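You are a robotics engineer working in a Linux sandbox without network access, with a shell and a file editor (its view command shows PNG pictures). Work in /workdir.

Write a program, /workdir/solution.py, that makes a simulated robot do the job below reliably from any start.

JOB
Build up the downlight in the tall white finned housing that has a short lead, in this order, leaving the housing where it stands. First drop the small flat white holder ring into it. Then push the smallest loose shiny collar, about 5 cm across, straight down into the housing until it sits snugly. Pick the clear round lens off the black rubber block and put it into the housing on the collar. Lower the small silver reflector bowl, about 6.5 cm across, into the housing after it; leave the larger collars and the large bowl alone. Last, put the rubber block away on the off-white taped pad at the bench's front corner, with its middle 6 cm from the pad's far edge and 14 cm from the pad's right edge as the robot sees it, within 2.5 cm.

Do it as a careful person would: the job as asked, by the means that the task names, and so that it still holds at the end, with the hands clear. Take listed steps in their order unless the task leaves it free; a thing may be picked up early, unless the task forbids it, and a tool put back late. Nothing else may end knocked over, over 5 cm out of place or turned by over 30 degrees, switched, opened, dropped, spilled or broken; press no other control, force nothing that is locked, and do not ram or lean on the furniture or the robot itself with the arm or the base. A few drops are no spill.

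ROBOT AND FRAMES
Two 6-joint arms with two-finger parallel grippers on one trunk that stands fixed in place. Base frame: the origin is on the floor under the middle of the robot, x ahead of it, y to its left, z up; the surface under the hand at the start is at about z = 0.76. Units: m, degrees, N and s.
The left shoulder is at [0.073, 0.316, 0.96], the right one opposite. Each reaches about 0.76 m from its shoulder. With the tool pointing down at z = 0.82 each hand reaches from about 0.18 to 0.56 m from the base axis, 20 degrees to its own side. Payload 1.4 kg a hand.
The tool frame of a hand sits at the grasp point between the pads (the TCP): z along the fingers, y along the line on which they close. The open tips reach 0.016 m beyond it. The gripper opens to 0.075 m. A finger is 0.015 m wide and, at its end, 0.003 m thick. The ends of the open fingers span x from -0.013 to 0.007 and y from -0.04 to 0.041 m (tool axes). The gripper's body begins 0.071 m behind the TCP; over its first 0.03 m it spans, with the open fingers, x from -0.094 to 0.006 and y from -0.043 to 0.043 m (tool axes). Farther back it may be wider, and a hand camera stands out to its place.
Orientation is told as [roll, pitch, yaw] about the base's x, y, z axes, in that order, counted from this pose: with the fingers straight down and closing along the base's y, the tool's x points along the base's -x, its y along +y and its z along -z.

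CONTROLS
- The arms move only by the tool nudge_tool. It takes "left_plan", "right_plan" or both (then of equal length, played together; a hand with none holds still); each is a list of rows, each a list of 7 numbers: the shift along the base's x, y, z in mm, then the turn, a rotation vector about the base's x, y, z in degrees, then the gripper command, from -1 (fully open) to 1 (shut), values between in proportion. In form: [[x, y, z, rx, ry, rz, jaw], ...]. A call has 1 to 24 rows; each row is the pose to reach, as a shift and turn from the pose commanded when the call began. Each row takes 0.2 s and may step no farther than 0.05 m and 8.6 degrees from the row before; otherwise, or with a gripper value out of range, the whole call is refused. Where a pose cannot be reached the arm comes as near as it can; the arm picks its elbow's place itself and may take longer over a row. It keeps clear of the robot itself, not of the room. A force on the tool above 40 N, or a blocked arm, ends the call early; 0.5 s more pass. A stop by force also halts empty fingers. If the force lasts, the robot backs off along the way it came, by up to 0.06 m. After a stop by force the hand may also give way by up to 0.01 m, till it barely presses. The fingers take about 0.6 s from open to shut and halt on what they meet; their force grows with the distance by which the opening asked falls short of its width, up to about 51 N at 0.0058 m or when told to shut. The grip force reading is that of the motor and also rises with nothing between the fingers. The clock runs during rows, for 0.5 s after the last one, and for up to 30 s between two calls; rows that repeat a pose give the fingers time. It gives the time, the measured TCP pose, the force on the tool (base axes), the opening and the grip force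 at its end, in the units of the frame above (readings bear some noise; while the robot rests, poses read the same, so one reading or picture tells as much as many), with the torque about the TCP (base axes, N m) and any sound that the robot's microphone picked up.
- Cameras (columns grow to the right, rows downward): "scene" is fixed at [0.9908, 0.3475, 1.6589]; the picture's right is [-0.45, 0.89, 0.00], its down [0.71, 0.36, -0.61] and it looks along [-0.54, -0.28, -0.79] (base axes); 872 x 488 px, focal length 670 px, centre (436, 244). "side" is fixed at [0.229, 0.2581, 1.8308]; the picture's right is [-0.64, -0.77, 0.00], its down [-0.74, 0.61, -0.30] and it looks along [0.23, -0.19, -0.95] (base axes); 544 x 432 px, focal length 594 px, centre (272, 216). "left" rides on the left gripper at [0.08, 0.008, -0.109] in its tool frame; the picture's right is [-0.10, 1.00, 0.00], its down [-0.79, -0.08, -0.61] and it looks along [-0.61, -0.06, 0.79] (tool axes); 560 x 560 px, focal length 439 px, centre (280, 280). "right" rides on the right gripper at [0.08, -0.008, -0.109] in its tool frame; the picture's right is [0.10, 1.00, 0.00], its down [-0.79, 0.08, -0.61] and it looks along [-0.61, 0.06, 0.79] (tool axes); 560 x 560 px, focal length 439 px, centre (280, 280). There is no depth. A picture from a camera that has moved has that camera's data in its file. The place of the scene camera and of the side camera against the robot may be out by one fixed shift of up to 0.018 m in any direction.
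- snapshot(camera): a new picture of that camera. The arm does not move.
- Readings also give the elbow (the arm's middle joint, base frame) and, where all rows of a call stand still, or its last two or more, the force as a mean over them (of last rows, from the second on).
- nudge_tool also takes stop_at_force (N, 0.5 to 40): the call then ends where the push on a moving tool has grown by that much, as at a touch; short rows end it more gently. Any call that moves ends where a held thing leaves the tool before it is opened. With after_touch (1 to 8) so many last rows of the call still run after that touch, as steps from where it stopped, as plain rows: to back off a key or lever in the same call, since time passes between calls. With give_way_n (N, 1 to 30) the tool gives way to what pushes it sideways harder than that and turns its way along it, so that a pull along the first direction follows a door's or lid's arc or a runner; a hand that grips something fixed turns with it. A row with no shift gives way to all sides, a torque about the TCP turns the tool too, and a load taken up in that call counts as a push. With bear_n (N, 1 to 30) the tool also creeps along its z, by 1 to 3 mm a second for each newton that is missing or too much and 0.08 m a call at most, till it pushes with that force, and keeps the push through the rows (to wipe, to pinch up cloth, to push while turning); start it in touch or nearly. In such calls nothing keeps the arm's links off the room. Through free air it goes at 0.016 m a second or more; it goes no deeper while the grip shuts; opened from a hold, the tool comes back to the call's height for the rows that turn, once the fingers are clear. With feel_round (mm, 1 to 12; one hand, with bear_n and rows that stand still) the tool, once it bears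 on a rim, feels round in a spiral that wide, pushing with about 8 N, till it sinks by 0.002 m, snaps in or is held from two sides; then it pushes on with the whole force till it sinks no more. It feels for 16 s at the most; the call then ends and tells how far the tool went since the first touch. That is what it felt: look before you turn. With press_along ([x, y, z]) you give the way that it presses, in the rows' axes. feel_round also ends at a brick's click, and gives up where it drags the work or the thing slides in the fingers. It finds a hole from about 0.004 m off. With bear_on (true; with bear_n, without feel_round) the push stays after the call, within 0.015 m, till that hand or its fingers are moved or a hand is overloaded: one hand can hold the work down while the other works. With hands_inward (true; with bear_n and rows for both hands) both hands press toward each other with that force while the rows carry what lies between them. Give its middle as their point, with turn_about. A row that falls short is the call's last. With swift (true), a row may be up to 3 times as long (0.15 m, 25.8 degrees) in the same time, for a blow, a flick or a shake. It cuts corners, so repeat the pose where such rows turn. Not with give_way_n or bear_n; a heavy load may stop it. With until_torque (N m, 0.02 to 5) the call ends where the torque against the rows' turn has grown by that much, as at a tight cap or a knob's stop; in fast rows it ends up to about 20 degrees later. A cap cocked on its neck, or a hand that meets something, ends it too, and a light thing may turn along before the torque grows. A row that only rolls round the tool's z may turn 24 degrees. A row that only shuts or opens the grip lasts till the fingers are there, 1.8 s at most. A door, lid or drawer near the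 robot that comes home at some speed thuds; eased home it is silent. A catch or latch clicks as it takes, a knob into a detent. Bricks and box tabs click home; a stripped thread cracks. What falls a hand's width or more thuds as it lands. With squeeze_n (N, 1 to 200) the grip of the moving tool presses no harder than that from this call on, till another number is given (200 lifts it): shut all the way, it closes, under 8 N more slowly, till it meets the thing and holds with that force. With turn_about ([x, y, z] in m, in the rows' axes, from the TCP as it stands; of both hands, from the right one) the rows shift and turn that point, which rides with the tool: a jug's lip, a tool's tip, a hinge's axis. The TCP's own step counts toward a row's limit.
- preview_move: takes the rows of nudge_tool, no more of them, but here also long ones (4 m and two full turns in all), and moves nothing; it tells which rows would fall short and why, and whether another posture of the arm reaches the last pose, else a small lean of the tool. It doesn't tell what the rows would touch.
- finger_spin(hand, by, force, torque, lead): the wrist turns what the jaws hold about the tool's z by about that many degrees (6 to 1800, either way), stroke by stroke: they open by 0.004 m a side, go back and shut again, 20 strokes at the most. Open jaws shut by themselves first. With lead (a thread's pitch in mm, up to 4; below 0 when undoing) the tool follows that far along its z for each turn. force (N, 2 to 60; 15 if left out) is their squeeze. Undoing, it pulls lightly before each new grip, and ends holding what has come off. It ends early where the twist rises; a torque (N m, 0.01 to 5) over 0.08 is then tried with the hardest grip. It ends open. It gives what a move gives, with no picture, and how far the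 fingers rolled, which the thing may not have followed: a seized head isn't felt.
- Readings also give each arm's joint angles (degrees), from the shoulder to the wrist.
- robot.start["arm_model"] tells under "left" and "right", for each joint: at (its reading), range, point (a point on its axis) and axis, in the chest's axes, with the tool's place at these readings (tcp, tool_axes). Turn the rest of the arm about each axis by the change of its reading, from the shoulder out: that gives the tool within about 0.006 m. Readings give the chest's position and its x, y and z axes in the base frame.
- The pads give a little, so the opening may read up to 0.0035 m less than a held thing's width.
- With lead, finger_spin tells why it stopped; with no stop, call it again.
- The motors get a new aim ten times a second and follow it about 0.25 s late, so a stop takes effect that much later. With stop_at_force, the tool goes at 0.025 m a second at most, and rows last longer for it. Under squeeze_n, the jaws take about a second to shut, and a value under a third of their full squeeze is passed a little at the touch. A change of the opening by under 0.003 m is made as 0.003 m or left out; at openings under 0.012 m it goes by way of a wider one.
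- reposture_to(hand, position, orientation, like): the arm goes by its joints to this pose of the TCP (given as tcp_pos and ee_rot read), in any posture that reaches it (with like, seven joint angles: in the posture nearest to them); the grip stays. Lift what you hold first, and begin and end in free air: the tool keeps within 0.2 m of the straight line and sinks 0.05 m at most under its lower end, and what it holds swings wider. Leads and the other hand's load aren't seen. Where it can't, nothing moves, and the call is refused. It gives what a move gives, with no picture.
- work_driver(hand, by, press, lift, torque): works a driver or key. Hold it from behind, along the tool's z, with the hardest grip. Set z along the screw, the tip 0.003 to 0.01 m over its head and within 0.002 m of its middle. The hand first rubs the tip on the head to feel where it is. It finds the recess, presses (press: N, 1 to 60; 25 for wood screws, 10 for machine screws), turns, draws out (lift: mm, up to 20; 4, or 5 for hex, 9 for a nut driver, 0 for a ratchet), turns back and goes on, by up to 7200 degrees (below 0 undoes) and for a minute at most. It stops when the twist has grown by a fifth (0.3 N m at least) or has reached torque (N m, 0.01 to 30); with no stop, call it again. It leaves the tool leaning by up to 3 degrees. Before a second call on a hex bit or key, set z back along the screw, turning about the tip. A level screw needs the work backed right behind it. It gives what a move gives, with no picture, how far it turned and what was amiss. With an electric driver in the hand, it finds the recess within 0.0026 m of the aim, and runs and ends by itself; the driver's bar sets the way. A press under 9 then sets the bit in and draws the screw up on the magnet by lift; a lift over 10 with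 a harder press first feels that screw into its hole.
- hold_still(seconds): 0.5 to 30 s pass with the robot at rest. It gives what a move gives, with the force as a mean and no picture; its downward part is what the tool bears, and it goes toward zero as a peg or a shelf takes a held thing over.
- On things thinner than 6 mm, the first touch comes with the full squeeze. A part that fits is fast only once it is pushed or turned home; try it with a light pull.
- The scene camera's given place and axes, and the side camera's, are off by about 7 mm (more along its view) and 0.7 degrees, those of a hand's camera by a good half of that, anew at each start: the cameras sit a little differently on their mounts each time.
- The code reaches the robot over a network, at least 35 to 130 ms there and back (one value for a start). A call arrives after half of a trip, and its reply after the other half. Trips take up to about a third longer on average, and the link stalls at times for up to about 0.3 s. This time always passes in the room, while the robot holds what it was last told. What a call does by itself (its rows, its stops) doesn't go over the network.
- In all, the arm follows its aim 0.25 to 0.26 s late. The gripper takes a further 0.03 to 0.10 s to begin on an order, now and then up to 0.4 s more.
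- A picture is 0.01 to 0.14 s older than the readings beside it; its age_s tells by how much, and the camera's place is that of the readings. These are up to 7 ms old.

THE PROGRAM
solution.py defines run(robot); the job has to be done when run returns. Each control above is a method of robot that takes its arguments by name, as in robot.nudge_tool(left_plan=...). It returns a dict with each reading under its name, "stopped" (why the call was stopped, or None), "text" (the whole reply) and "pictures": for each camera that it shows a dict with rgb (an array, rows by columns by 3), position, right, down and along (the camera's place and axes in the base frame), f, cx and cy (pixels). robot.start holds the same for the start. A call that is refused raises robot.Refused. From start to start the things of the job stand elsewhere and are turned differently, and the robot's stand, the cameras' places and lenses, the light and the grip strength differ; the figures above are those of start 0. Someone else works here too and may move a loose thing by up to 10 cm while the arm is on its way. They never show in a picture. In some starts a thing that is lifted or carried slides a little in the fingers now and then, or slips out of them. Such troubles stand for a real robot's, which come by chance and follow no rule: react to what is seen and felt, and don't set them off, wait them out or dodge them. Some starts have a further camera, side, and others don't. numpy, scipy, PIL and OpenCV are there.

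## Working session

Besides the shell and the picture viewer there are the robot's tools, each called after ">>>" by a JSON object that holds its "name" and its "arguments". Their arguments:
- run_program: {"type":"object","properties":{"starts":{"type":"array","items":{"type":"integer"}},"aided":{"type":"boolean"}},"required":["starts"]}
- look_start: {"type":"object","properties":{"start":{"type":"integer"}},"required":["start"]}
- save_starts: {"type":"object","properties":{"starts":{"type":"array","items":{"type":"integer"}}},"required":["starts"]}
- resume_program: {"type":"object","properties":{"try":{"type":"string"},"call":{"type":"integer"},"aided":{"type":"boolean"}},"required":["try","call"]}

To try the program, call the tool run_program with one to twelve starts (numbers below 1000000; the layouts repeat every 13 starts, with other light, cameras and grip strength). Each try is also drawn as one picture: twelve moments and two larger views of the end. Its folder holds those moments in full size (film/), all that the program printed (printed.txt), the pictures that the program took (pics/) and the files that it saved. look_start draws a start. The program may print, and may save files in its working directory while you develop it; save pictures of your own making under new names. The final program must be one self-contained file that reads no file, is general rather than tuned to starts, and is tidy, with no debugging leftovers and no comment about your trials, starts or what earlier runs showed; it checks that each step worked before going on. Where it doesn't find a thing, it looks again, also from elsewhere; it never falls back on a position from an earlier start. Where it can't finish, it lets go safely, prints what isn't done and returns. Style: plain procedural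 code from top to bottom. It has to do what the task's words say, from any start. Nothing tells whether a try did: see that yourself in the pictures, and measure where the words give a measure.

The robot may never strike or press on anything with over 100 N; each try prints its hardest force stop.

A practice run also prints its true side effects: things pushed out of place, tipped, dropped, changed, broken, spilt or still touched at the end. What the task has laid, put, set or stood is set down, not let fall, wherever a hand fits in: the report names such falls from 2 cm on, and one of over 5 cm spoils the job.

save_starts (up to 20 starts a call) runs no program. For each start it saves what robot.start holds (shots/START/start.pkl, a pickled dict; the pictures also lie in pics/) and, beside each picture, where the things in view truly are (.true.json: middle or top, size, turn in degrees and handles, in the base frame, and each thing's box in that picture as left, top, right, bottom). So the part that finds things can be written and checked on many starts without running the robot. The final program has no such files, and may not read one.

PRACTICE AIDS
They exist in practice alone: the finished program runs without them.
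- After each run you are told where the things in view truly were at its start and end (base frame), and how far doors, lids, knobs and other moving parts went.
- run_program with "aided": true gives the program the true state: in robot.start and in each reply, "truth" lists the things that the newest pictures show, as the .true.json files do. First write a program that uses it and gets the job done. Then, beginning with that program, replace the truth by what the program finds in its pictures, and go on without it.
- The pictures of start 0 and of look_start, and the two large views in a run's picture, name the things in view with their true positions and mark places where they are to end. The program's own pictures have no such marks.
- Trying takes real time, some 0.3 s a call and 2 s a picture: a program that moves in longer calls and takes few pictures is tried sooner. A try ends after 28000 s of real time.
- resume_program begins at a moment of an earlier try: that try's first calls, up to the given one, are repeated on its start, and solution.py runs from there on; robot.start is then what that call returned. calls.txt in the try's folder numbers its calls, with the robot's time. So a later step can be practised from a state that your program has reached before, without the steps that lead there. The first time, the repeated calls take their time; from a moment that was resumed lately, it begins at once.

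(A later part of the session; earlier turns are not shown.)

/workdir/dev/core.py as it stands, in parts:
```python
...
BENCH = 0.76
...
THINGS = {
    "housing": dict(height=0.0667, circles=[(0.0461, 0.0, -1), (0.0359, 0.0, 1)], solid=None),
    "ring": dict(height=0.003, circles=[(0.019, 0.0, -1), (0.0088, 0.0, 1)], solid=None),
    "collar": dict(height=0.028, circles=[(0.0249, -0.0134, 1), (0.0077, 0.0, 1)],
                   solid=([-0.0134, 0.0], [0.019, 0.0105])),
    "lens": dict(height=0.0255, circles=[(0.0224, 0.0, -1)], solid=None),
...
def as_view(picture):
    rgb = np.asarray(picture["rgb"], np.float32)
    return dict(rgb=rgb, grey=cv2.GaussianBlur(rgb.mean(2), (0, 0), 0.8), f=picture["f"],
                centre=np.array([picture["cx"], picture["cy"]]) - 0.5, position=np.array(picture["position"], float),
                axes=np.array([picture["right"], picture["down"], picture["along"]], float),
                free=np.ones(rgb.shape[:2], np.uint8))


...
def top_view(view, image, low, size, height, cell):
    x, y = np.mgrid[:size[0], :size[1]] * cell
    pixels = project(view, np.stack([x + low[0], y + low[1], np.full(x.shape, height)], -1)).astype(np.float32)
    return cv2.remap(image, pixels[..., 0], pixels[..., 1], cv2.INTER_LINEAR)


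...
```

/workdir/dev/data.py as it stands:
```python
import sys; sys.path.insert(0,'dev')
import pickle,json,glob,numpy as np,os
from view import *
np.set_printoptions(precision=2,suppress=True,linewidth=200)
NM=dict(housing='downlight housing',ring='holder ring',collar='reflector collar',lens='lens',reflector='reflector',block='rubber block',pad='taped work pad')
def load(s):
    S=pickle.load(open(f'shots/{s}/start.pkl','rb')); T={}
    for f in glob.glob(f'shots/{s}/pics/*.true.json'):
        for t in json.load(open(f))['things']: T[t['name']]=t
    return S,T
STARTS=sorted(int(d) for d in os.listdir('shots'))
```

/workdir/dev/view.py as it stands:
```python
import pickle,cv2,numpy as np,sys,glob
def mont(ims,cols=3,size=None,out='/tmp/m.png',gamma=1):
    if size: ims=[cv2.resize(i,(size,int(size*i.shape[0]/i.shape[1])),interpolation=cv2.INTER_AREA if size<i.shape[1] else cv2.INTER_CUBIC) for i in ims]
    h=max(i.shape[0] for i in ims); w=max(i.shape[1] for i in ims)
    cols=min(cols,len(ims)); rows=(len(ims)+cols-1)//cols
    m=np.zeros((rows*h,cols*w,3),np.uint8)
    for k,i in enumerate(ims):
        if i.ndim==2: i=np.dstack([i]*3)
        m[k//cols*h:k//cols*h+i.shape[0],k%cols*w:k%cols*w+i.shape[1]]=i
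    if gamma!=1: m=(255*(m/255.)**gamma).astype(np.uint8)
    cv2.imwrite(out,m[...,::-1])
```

View /tmp/m.png

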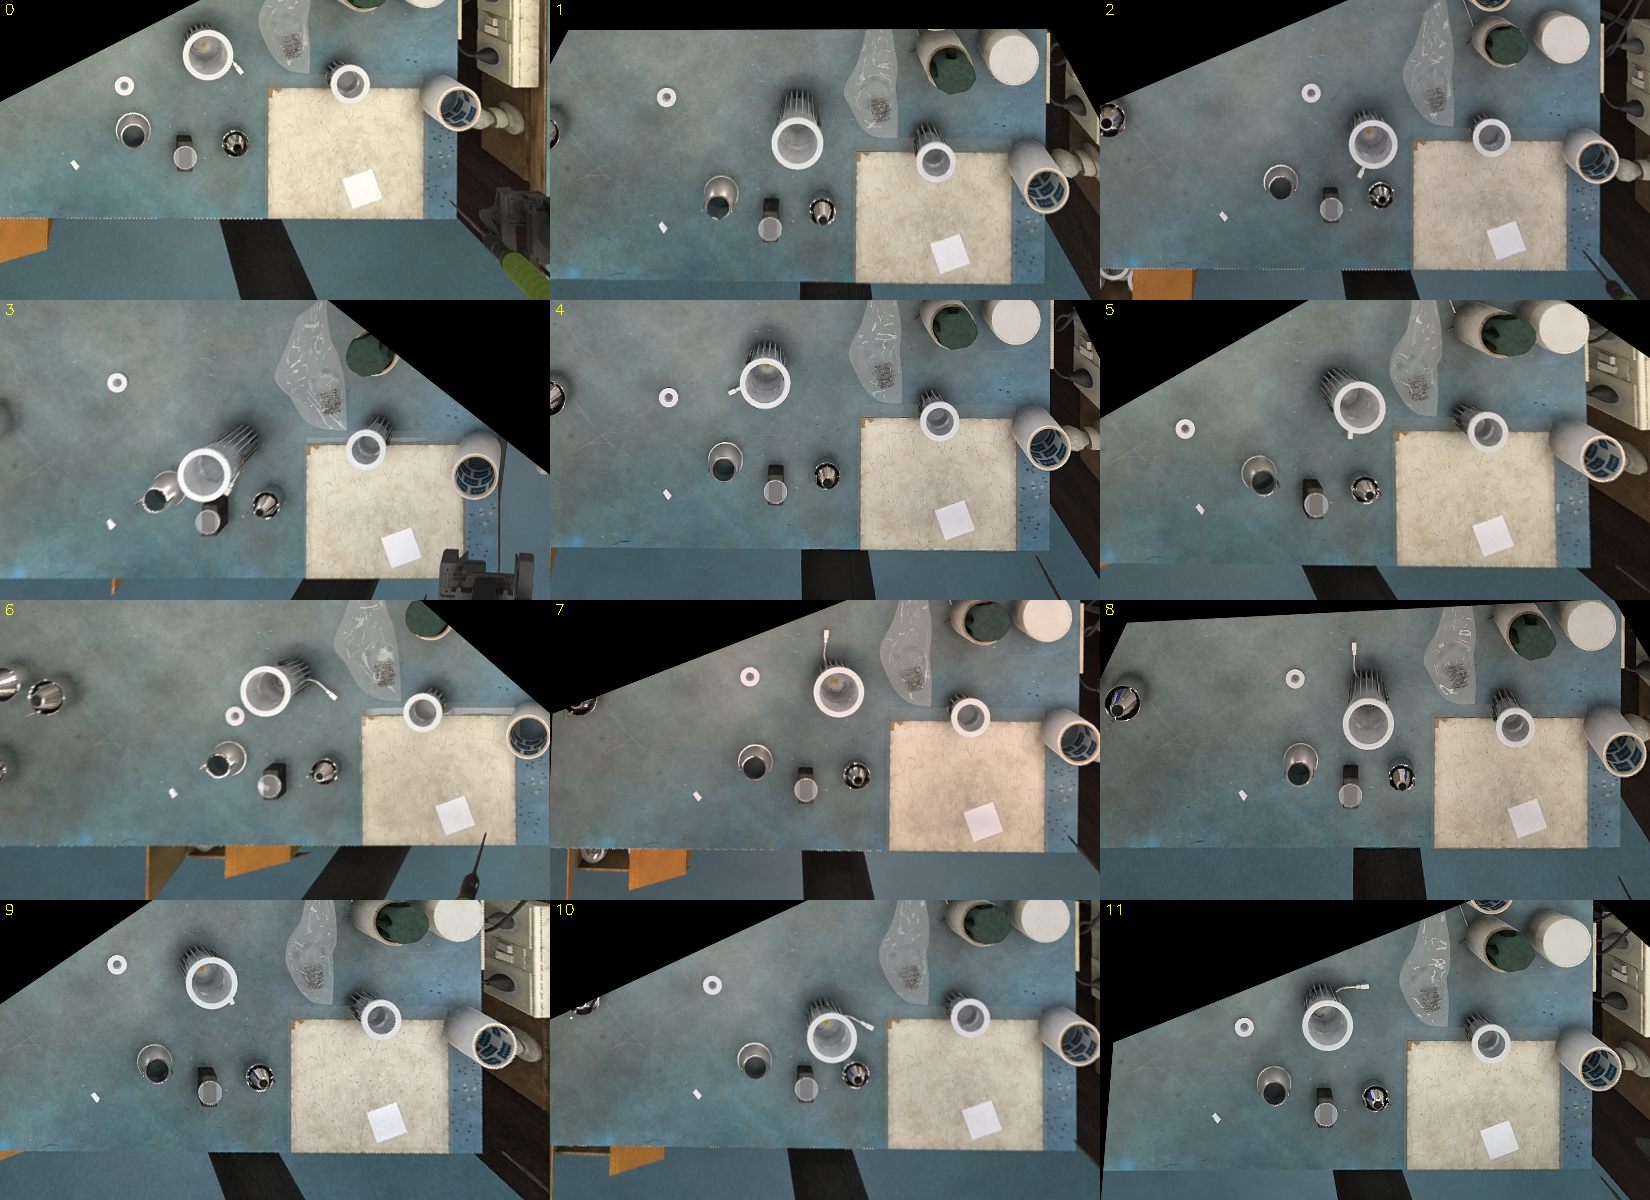

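>>> {"name": "save_starts", "arguments": {"starts": [20,21,22,23,24,25,26,27,28,29,30,31,32,33,34,35,36,37,38,39]}}

```text
shots/20: start.pkl, pics/000_scene.true.json, pics/000_right.true.json, pics/000_left.true.json, pics/000_side.true.json
shots/21: start.pkl, pics/000_scene.true.json, pics/000_right.true.json, pics/000_left.true.json, pics/000_side.true.json
shots/22: start.pkl, pics/000_scene.true.json, pics/000_right.true.json, pics/000_left.true.json, pics/000_side.true.json
shots/23: start.pkl, pics/000_scene.true.json, pics/000_right.true.json, pics/000_left.true.json, pics/000_side.true.json
shots/24: start.pkl, pics/000_scene.true.json, pics/000_right.true.json, pics/000_left.true.json, pics/000_side.true.json
shots/25: start.pkl, pics/000_scene.true.json, pics/000_right.true.json, pics/000_left.true.json, pics/000_side.true.json
shots/26: start.pkl, pics/000_scene.true.json, pics/000_right.true.json, pics/000_left.true.json, pics/000_side.true.json
shots/27: start.pkl, pics/000_scene.true.json, pics/000_right.true.json, pics/000_left.true.json, pics/000_side.true.json
shots/28: start.pkl, pics/000_scene.true.json, pics/000_right.true.json, pics/000_left.true.json, pics/000_side.true.json
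shots/29: start.pkl, pics/000_scene.true.json, pics/000_right.true.json, pics/000_left.true.json, pics/000_side.true.json
shots/30: start.pkl, pics/000_scene.true.json, pics/000_right.true.json, pics/000_left.true.json, pics/000_side.true.json
shots/31: start.pkl, pics/000_scene.true.json, pics/000_right.true.json, pics/000_left.true.json, pics/000_side.true.json
shots/32: start.pkl, pics/000_scene.true.json, pics/000_right.true.json, pics/000_left.true.json, pics/000_side.true.json
shots/33: start.pkl, pics/000_scene.true.json, pics/000_right.true.json, pics/000_left.true.json, pics/000_side.true.json
shots/34: start.pkl, pics/000_scene.true.json, pics/000_right.true.json, pics/000_left.true.json, pics/000_side.true.json
shots/35: start.pkl, pics/000_scene.true.json, pics/000_right.true.json, pics/000_left.true.json, pics/000_side.true.json
shots/36: start.pkl, pics/000_scene.true.json, pics/000_right.true.json, pics/000_left.true.json, pics/000_side.true.json
shots/37: start.pkl, pics/000_scene.true.json, pics/000_right.true.json, pics/000_left.true.json, pics/000_side.true.json
shots/38: start.pkl, pics/000_scene.true.json, pics/000_right.true.json, pics/000_left.true.json, pics/000_side.true.json
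shots/39: start.pkl, pics/000_scene.true.json, pics/000_right.true.json, pics/000_left.true.json, pics/000_side.true.json
```

```bash
cd /workdir; cat >> dev/core.py <<'EOF'


def circle_scores(view, name, low, size, top, cell):
    """For each place on a level grid, how well the picture's edges follow the circles of the thing there."""
    total, seen = np.zeros(size, np.float32), np.zeros(size, np.float32)
    circles = THINGS[name]["circles"]
    for radius, height, polarity in circles:
        flat = cv2.GaussianBlur(np.log(top_view(view, view["grey"], low, size, top + height, cell) + 15), (0, 0), 0.6)
        free = cv2.erode(top_view(view, view["free"], low, size, top + height, cell), np.ones((5, 5))).astype(np.float32)
        slopes = np.array(np.gradient(flat))
        slopes *= free / np.maximum(np.hypot(*slopes), 0.05)
        half = int(radius / cell) + 3
        spokes = np.mgrid[-half:half + 1, -half:half + 1].astype(np.float32)
        length = np.maximum(np.hypot(*spokes), 1e-3)
        band = np.exp(-0.5 * ((length - radius / cell) / 0.6) ** 2)
        band /= band.sum() * len(circles)
        for slope, spoke in zip(slopes, spokes):
            total += cv2.filter2D(slope, -1, polarity * band * spoke / length, borderType=cv2.BORDER_CONSTANT)
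        seen += cv2.filter2D(free, -1, band, borderType=cv2.BORDER_CONSTANT)
    return total / np.maximum(seen, 0.7)
EOF
cat > dev/t1.py <<'EOF'
from data import *
from core import *
import time
low=np.array([.15,-.35]); cell=.0015; size=(420,680)
for cam in ('scene','side'):
  for n in THINGS:
    tr=[];fa=[];er=[];who=[]
    for s in STARTS:
        S,T=load(s)
        if cam not in S['pictures']: continue
        v=as_view(S['pictures'][cam])
        sc=circle_scores(v,n,low,size,BENCH+THINGS[n]['height'],cell)
        xy=np.moveaxis(np.mgrid[:size[0],:size[1]],0,-1)*cell+low
        d=np.linalg.norm(xy-T[NM[n]]['centre'][:2],axis=-1)
        reach=np.linalg.norm(xy-[.06,.3],axis=-1)<.68
        a=np.where(d<.035,sc,-1); b=np.where((d>.045)&reach&(xy[...,0]>.2),sc,-1)
        tr.append(a.max()); fa.append(b.max()); er.append(d.flat[a.argmax()])
        p=xy.reshape(-1,2)[b.argmax()]; who.append(min(T,key=lambda k:np.linalg.norm(p-T[k].get('centre',[9,9])[:2]))[:12])
    tr,fa=np.array(tr),np.array(fa)
    from collections import Counter
    print(cam,n,'true',np.percentile(tr,[0,10,50]),'false',np.percentile(fa,[50,90,100]),'lost',(tr<fa).sum(),'/',len(tr),'err',np.percentile(er,[50,100])*1e3,Counter(who).most_common(3))
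EOF
cd /workdir; time PYTHONPATH=dev python3 dev/t1.py; python3 -c "
import sys; sys.path.insert(0,'dev')
from data import *
for l in range(13): print(l,[tuple(np.round(load(s)[0]['right_tcp_pos'][:2],2).tolist()) for s in STARTS if s%13==l],[tuple(load(s)[1]['holder ring']['centre'][:2]) for s in STARTS if s%13==l][:3])
"
```

```text
0 [(0.4, -0.3), (0.4, -0.3), (0.4, -0.3), (0.4, -0.3)] [(0.568, 0.358), (0.568, 0.358), (0.568, 0.358)]
1 [(0.27, -0.06), (0.27, -0.05), (0.26, -0.07)] [(0.569, 0.35), (0.569, 0.35), (0.569, 0.35)]
2 [(0.27, -0.06), (0.26, -0.07), (0.26, -0.07)] [(0.56, 0.179), (0.56, 0.179), (0.56, 0.179)]
3 [(0.38, -0.41), (0.27, -0.06), (0.38, -0.41)] [(0.587, 0.343), (0.587, 0.343), (0.587, 0.343)]
4 [(0.27, -0.05), (0.26, -0.07), (0.27, -0.05)] [(0.552, 0.354), (0.552, 0.354), (0.552, 0.354)]
5 [(0.38, -0.41), (0.38, -0.41), (0.38, -0.41)] [(0.516, 0.435), (0.516, 0.435), (0.516, 0.435)]
6 [(0.26, -0.09), (0.3, -0.15), (0.29, -0.16)] [(0.515, 0.127), (0.515, 0.127), (0.515, 0.127)]
7 [(0.25, -0.11), (0.26, -0.08), (0.26, -0.08)] [(0.6, 0.202), (0.6, 0.202), (0.6, 0.202)]
8 [(0.26, -0.08), (0.26, -0.1), (0.26, -0.07)] [(0.593, 0.202), (0.593, 0.202), (0.593, 0.202)]
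9 [(0.38, -0.41), (0.38, -0.41), (0.38, -0.41)] [(0.62, 0.364), (0.62, 0.364), (0.62, 0.364)]
10 [(0.27, -0.06), (0.25, -0.1), (0.26, -0.06)] [(0.58, 0.275), (0.58, 0.275), (0.58, 0.275)]
11 [(0.38, -0.41), (0.38, -0.41), (0.38, -0.41)] [(0.493, 0.3), (0.493, 0.3), (0.493, 0.3)]
12 [(0.27, -0.05), (0.38, -0.41), (0.27, -0.05)] [(0.437, 0.376), (0.437, 0.376), (0.437, 0.376)]Traceback (most recent call last):
  File "/workdir/dev/t1.py", line 1, in <module>
    from data import *
  File "/workdir/dev/data.py", line 3, in <module>
    from view import *
  File "/workdir/dev/view.py", line 1, in <module>
    import pickle,cv2,numpy as np,sys,glob
ModuleNotFoundError: No module named 'cv2'

real	0m0.433s
user	0m0.160s
sys	0m0.064s
```

```bash
cd /workdir; time python3 dev/t1.py
```

```text
scene housing true [0.73 0.96 0.99] false [0.24 0.3  0.37] lost 0 / 40 err [14.35 32.25] [('downlight ho', 9), ('large reflec', 6), ('reflector co', 5)]
scene ring true [0.98 0.99 0.99] false [0.57 0.74 0.8 ] lost 0 / 40 err [14.98 32.5 ] [('reflector co', 12), ('large reflec', 10), ('downlight ho', 8)]
scene collar true [0.43 0.73 0.83] false [0.65 0.74 0.76] lost 3 / 40 err [14.53 32.21] [('electric scr', 9), ('reflector', 9), ('downlight ho', 6)]Traceback (most recent call last):
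  File "/workdir/dev/t1.py", line 14, in <module>
    d=np.linalg.norm(xy-T[NM[n]]['centre'][:2],axis=-1)
                        ~^^^^^^^
KeyError: 'lens'

real	0m21.702s
user	0m17.586s
sys	0m2.262s
```

```bash
cd /workdir; python3 - <<'EOF'
s=open('dev/data.py').read()
s=s.replace("    for f in glob.glob(f'shots/{s}/pics/*.true.json'):","    for f in [f for k in STARTS if k%13==s%13 for f in glob.glob(f'shots/{k}/pics/*.true.json')]:")
open('dev/data.py','w').write(s)
EOF
time python3 dev/t1.py | tail -8; python3 -c "
import sys; sys.path.insert(0,'dev')
from data import *
from core import *
ims=[]
for n in ('collar','lens','reflector'):
  for cam in ('scene','side'):
    k=0
    for s in STARTS:
        S,T=load(s)
        if cam not in S['pictures']: continue
        v=as_view(S['pictures'][cam]); c=np.array(T[NM[n]]['centre'][:2])
        ims.append(cv2.resize(top_view(v,v['rgb'],c-.065,(130,130),.78,.001)[::-1,::-1].astype('u1'),(110,110))); k+=1
        if k==28 and cam=='scene' or k==14 and cam=='side': break
mont(ims,14)
"
```

```text
scene collar true [0.43 0.73 0.83] false [0.65 0.74 0.76] lost 3 / 40 err [14.53 32.21] [('electric scr', 7), ('reflector', 7), ('tape roll', 6)]
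scene lens true [0.43 0.89 0.94] false [0.65 0.83 0.98] lost 4 / 40 err [16.53 34.27] [('large reflec', 11), ('reflector', 8), ('holder ring', 7)]
scene reflector true [0.52 0.55 0.62] false [0.39 0.44 0.52] lost 0 / 40 err [15.79 34.47] [('downlight ho', 11), ('tape roll', 10), ('small downli', 7)]
side housing true [0.99 0.99 1.  ] false [0.27 0.36 0.44] lost 0 / 40 err [ 7.67 18.03] [('reflector co', 9), ('tissue paper', 8), ('downlight ho', 5)]
side ring true [0.77 0.99 0.99] false [0.67 0.87 0.9 ] lost 0 / 40 err [ 9.2 18.9] [('large reflec', 12), ('holder ring', 12), ('reflector co', 5)]
side collar true [0.36 0.43 0.72] false [0.55 0.62 0.74] lost 15 / 40 err [10.39 29.12] [('holder ring', 9), ('large reflec', 7), ('lens', 5)]
side lens true [0.92 0.95 0.97] false [0.78 0.89 0.93] lost 0 / 40 err [ 8.6  18.06] [('holder ring', 27), ('large reflec', 8), ('tissue paper', 4)]
side reflector true [0.67 0.71 0.78] false [0.5  0.6  0.65] lost 0 / 40 err [ 8.51 18.2 ] [('tape roll', 16), ('small downli', 8), ('downlight ho', 8)]
real	0m55.596s
user	0m47.211s
sys	0m5.748s
```

View /tmp/m.png

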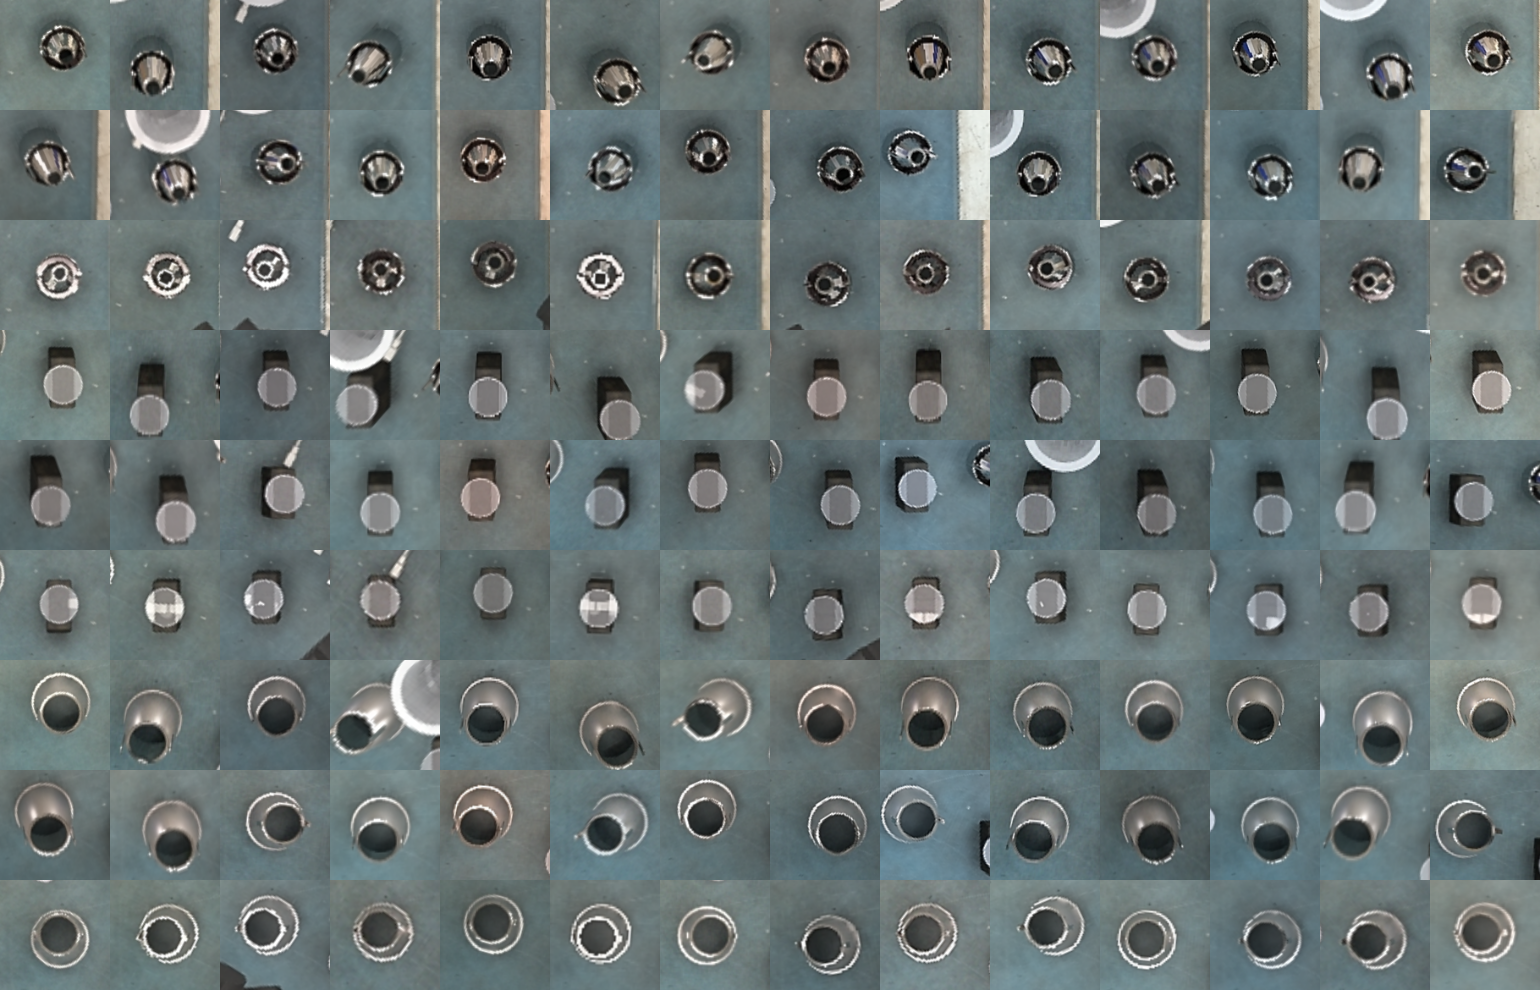

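```bash
cd /workdir; cat > dev/t2.py <<'EOF'
from data import *
from core import *
from collections import Counter
from scipy.ndimage import maximum_filter
low=np.array([.15,-.35]); cell=.0015; size=(420,680)
xy=np.moveaxis(np.mgrid[:size[0],:size[1]],0,-1)*cell+low
def feats(v,n,spec):
    top=BENCH+THINGS[n]['height']; out=[]
    for kind,r,h,w in spec:
        flat=cv2.GaussianBlur(np.log(top_view(v,v['grey'],low,size,top+h,cell)+15),(0,0),.6)
        sl=np.array(np.gradient(flat)); mag=np.hypot(*sl)
        half=int((r+3*w)/cell)+2; sp=np.mgrid[-half:half+1,-half:half+1].astype('f4'); L=np.maximum(np.hypot(*sp),1e-3)
        band=np.exp(-.5*((L-r/cell)/(w/cell))**2); band/=band.sum()
        if kind=='e': out.append(sum(cv2.filter2D(a/np.maximum(mag,.05),-1,band*b/L) for a,b in zip(sl,sp)))
        if kind=='b': out.append(cv2.filter2D(np.minimum(mag/.08,1),-1,band))
    return np.array(out)
SPEC=dict(collar=[('e',.0245,-.0134,.0009),('e',.0077,0,.0009),('e',.0275,-.0134,.0009),('b',.016,-.0134,.005),('b',.038,-.0134,.003)],
 lens=[('e',.0228,0,.0009),('e',.0195,0,.0009),('b',.008,0,.005),('b',.034,0,.003)],
 reflector=[('e',.0345,-.0221,.0009),('e',.0213,0,.0009),('e',.031,-.0221,.0009),('b',.008,0,.005),('b',.046,-.015,.003)],
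 ring=[('e',.019,0,.0009),('e',.0088,0,.0009),('b',.03,0,.003)])
W=dict(collar=[1,1,-.5,1,-1],lens=[-1,.3,-.5,0],reflector=[-1,1,.3,-.5,-.5],ring=[-1,1,-.5])
D={}
for n in SPEC:
  D[n]=[]
  for s in STARTS:
    S,T=load(s)
    for cam in ('scene','side'):
        if cam not in S['pictures']: continue
        F=feats(as_view(S['pictures'][cam]),n,SPEC[n]); sc=np.tensordot(W[n],F,1)
        d=np.linalg.norm(xy-T[NM[n]]['centre'][:2],axis=-1); reach=(np.linalg.norm(xy-[.06,.3],axis=-1)<.68)&(xy[...,0]>.2)
        a=np.where(d<.04,sc,-9); pk=(sc==maximum_filter(sc,9))&(d>.05)&reach
        idx=np.flatnonzero(pk); idx=idx[np.argsort(-sc.flat[idx])[:40]]
        FF=F.reshape(len(F),-1)
        D[n].append((s,cam,FF[:,a.argmax()],FF[:,idx].T,[min(T,key=lambda k:np.linalg.norm(p-T[k].get('centre',[9,9])[:2]))[:12] for p in xy.reshape(-1,2)[idx]]))
pickle.dump(D,open('/tmp/D.pkl','wb'))
EOF
time python3 dev/t2.py; cat > dev/t3.py <<'EOF'
from data import *
from collections import Counter
from scipy.optimize import minimize
D=pickle.load(open('/tmp/D.pkl','rb'))
for n,L in D.items():
    P=np.array([l[2] for l in L]); N=np.vstack([l[3] for l in L])
    f=lambda w: np.logaddexp(0,-(P@w[1:]+w[0])).mean()+np.logaddexp(0,N@w[1:]+w[0]).sum()/len(P)+.002*(w[1:]**2).sum()
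    w=minimize(f,np.zeros(P.shape[1]+1)).x[1:]; w/=np.abs(w).max()
    tr=P@w; fa=np.array([(l[3]@w).max() for l in L])
    print(n,'mean',P.mean(0),'w',w,'true',np.percentile(tr,[0,10,50]),'false',np.percentile(fa,[50,90,100]),'lost',[(l[0],l[1],l[4][(l[3]@w).argmax()]) for l,t,f_ in zip(L,tr,fa) if t<f_])
EOF
python3 dev/t3.py
```

```text
collar mean [0.66 0.82 0.02 0.89 0.22] w [ 0.42  0.44 -0.27  1.   -0.52] true [0.85 1.16 1.47] false [0.95 1.11 1.2 ] lost [(14, 'side', 'large reflec'), (20, 'side', 'large reflec'), (28, 'side', 'holder ring')]
lens mean [-0.97 -0.03  0.27  0.38] w [-1.    0.15 -0.22 -0.12] true [0.75 0.79 0.87] false [0.41 0.57 0.74] lost []
reflector mean [-0.45  0.95  0.72  0.38  0.17] w [-0.44  1.    0.81  0.15 -0.23] true [1.23 1.56 1.77] false [0.87 1.15 1.32] lost []
ring mean [-0.99  0.99  0.11] w [-1.    0.63 -0.61] true [1.16 1.53 1.55] false [0.58 0.79 1.08] lost []
real	1m6.183s
user	1m14.132s
sys	0m7.212s
```

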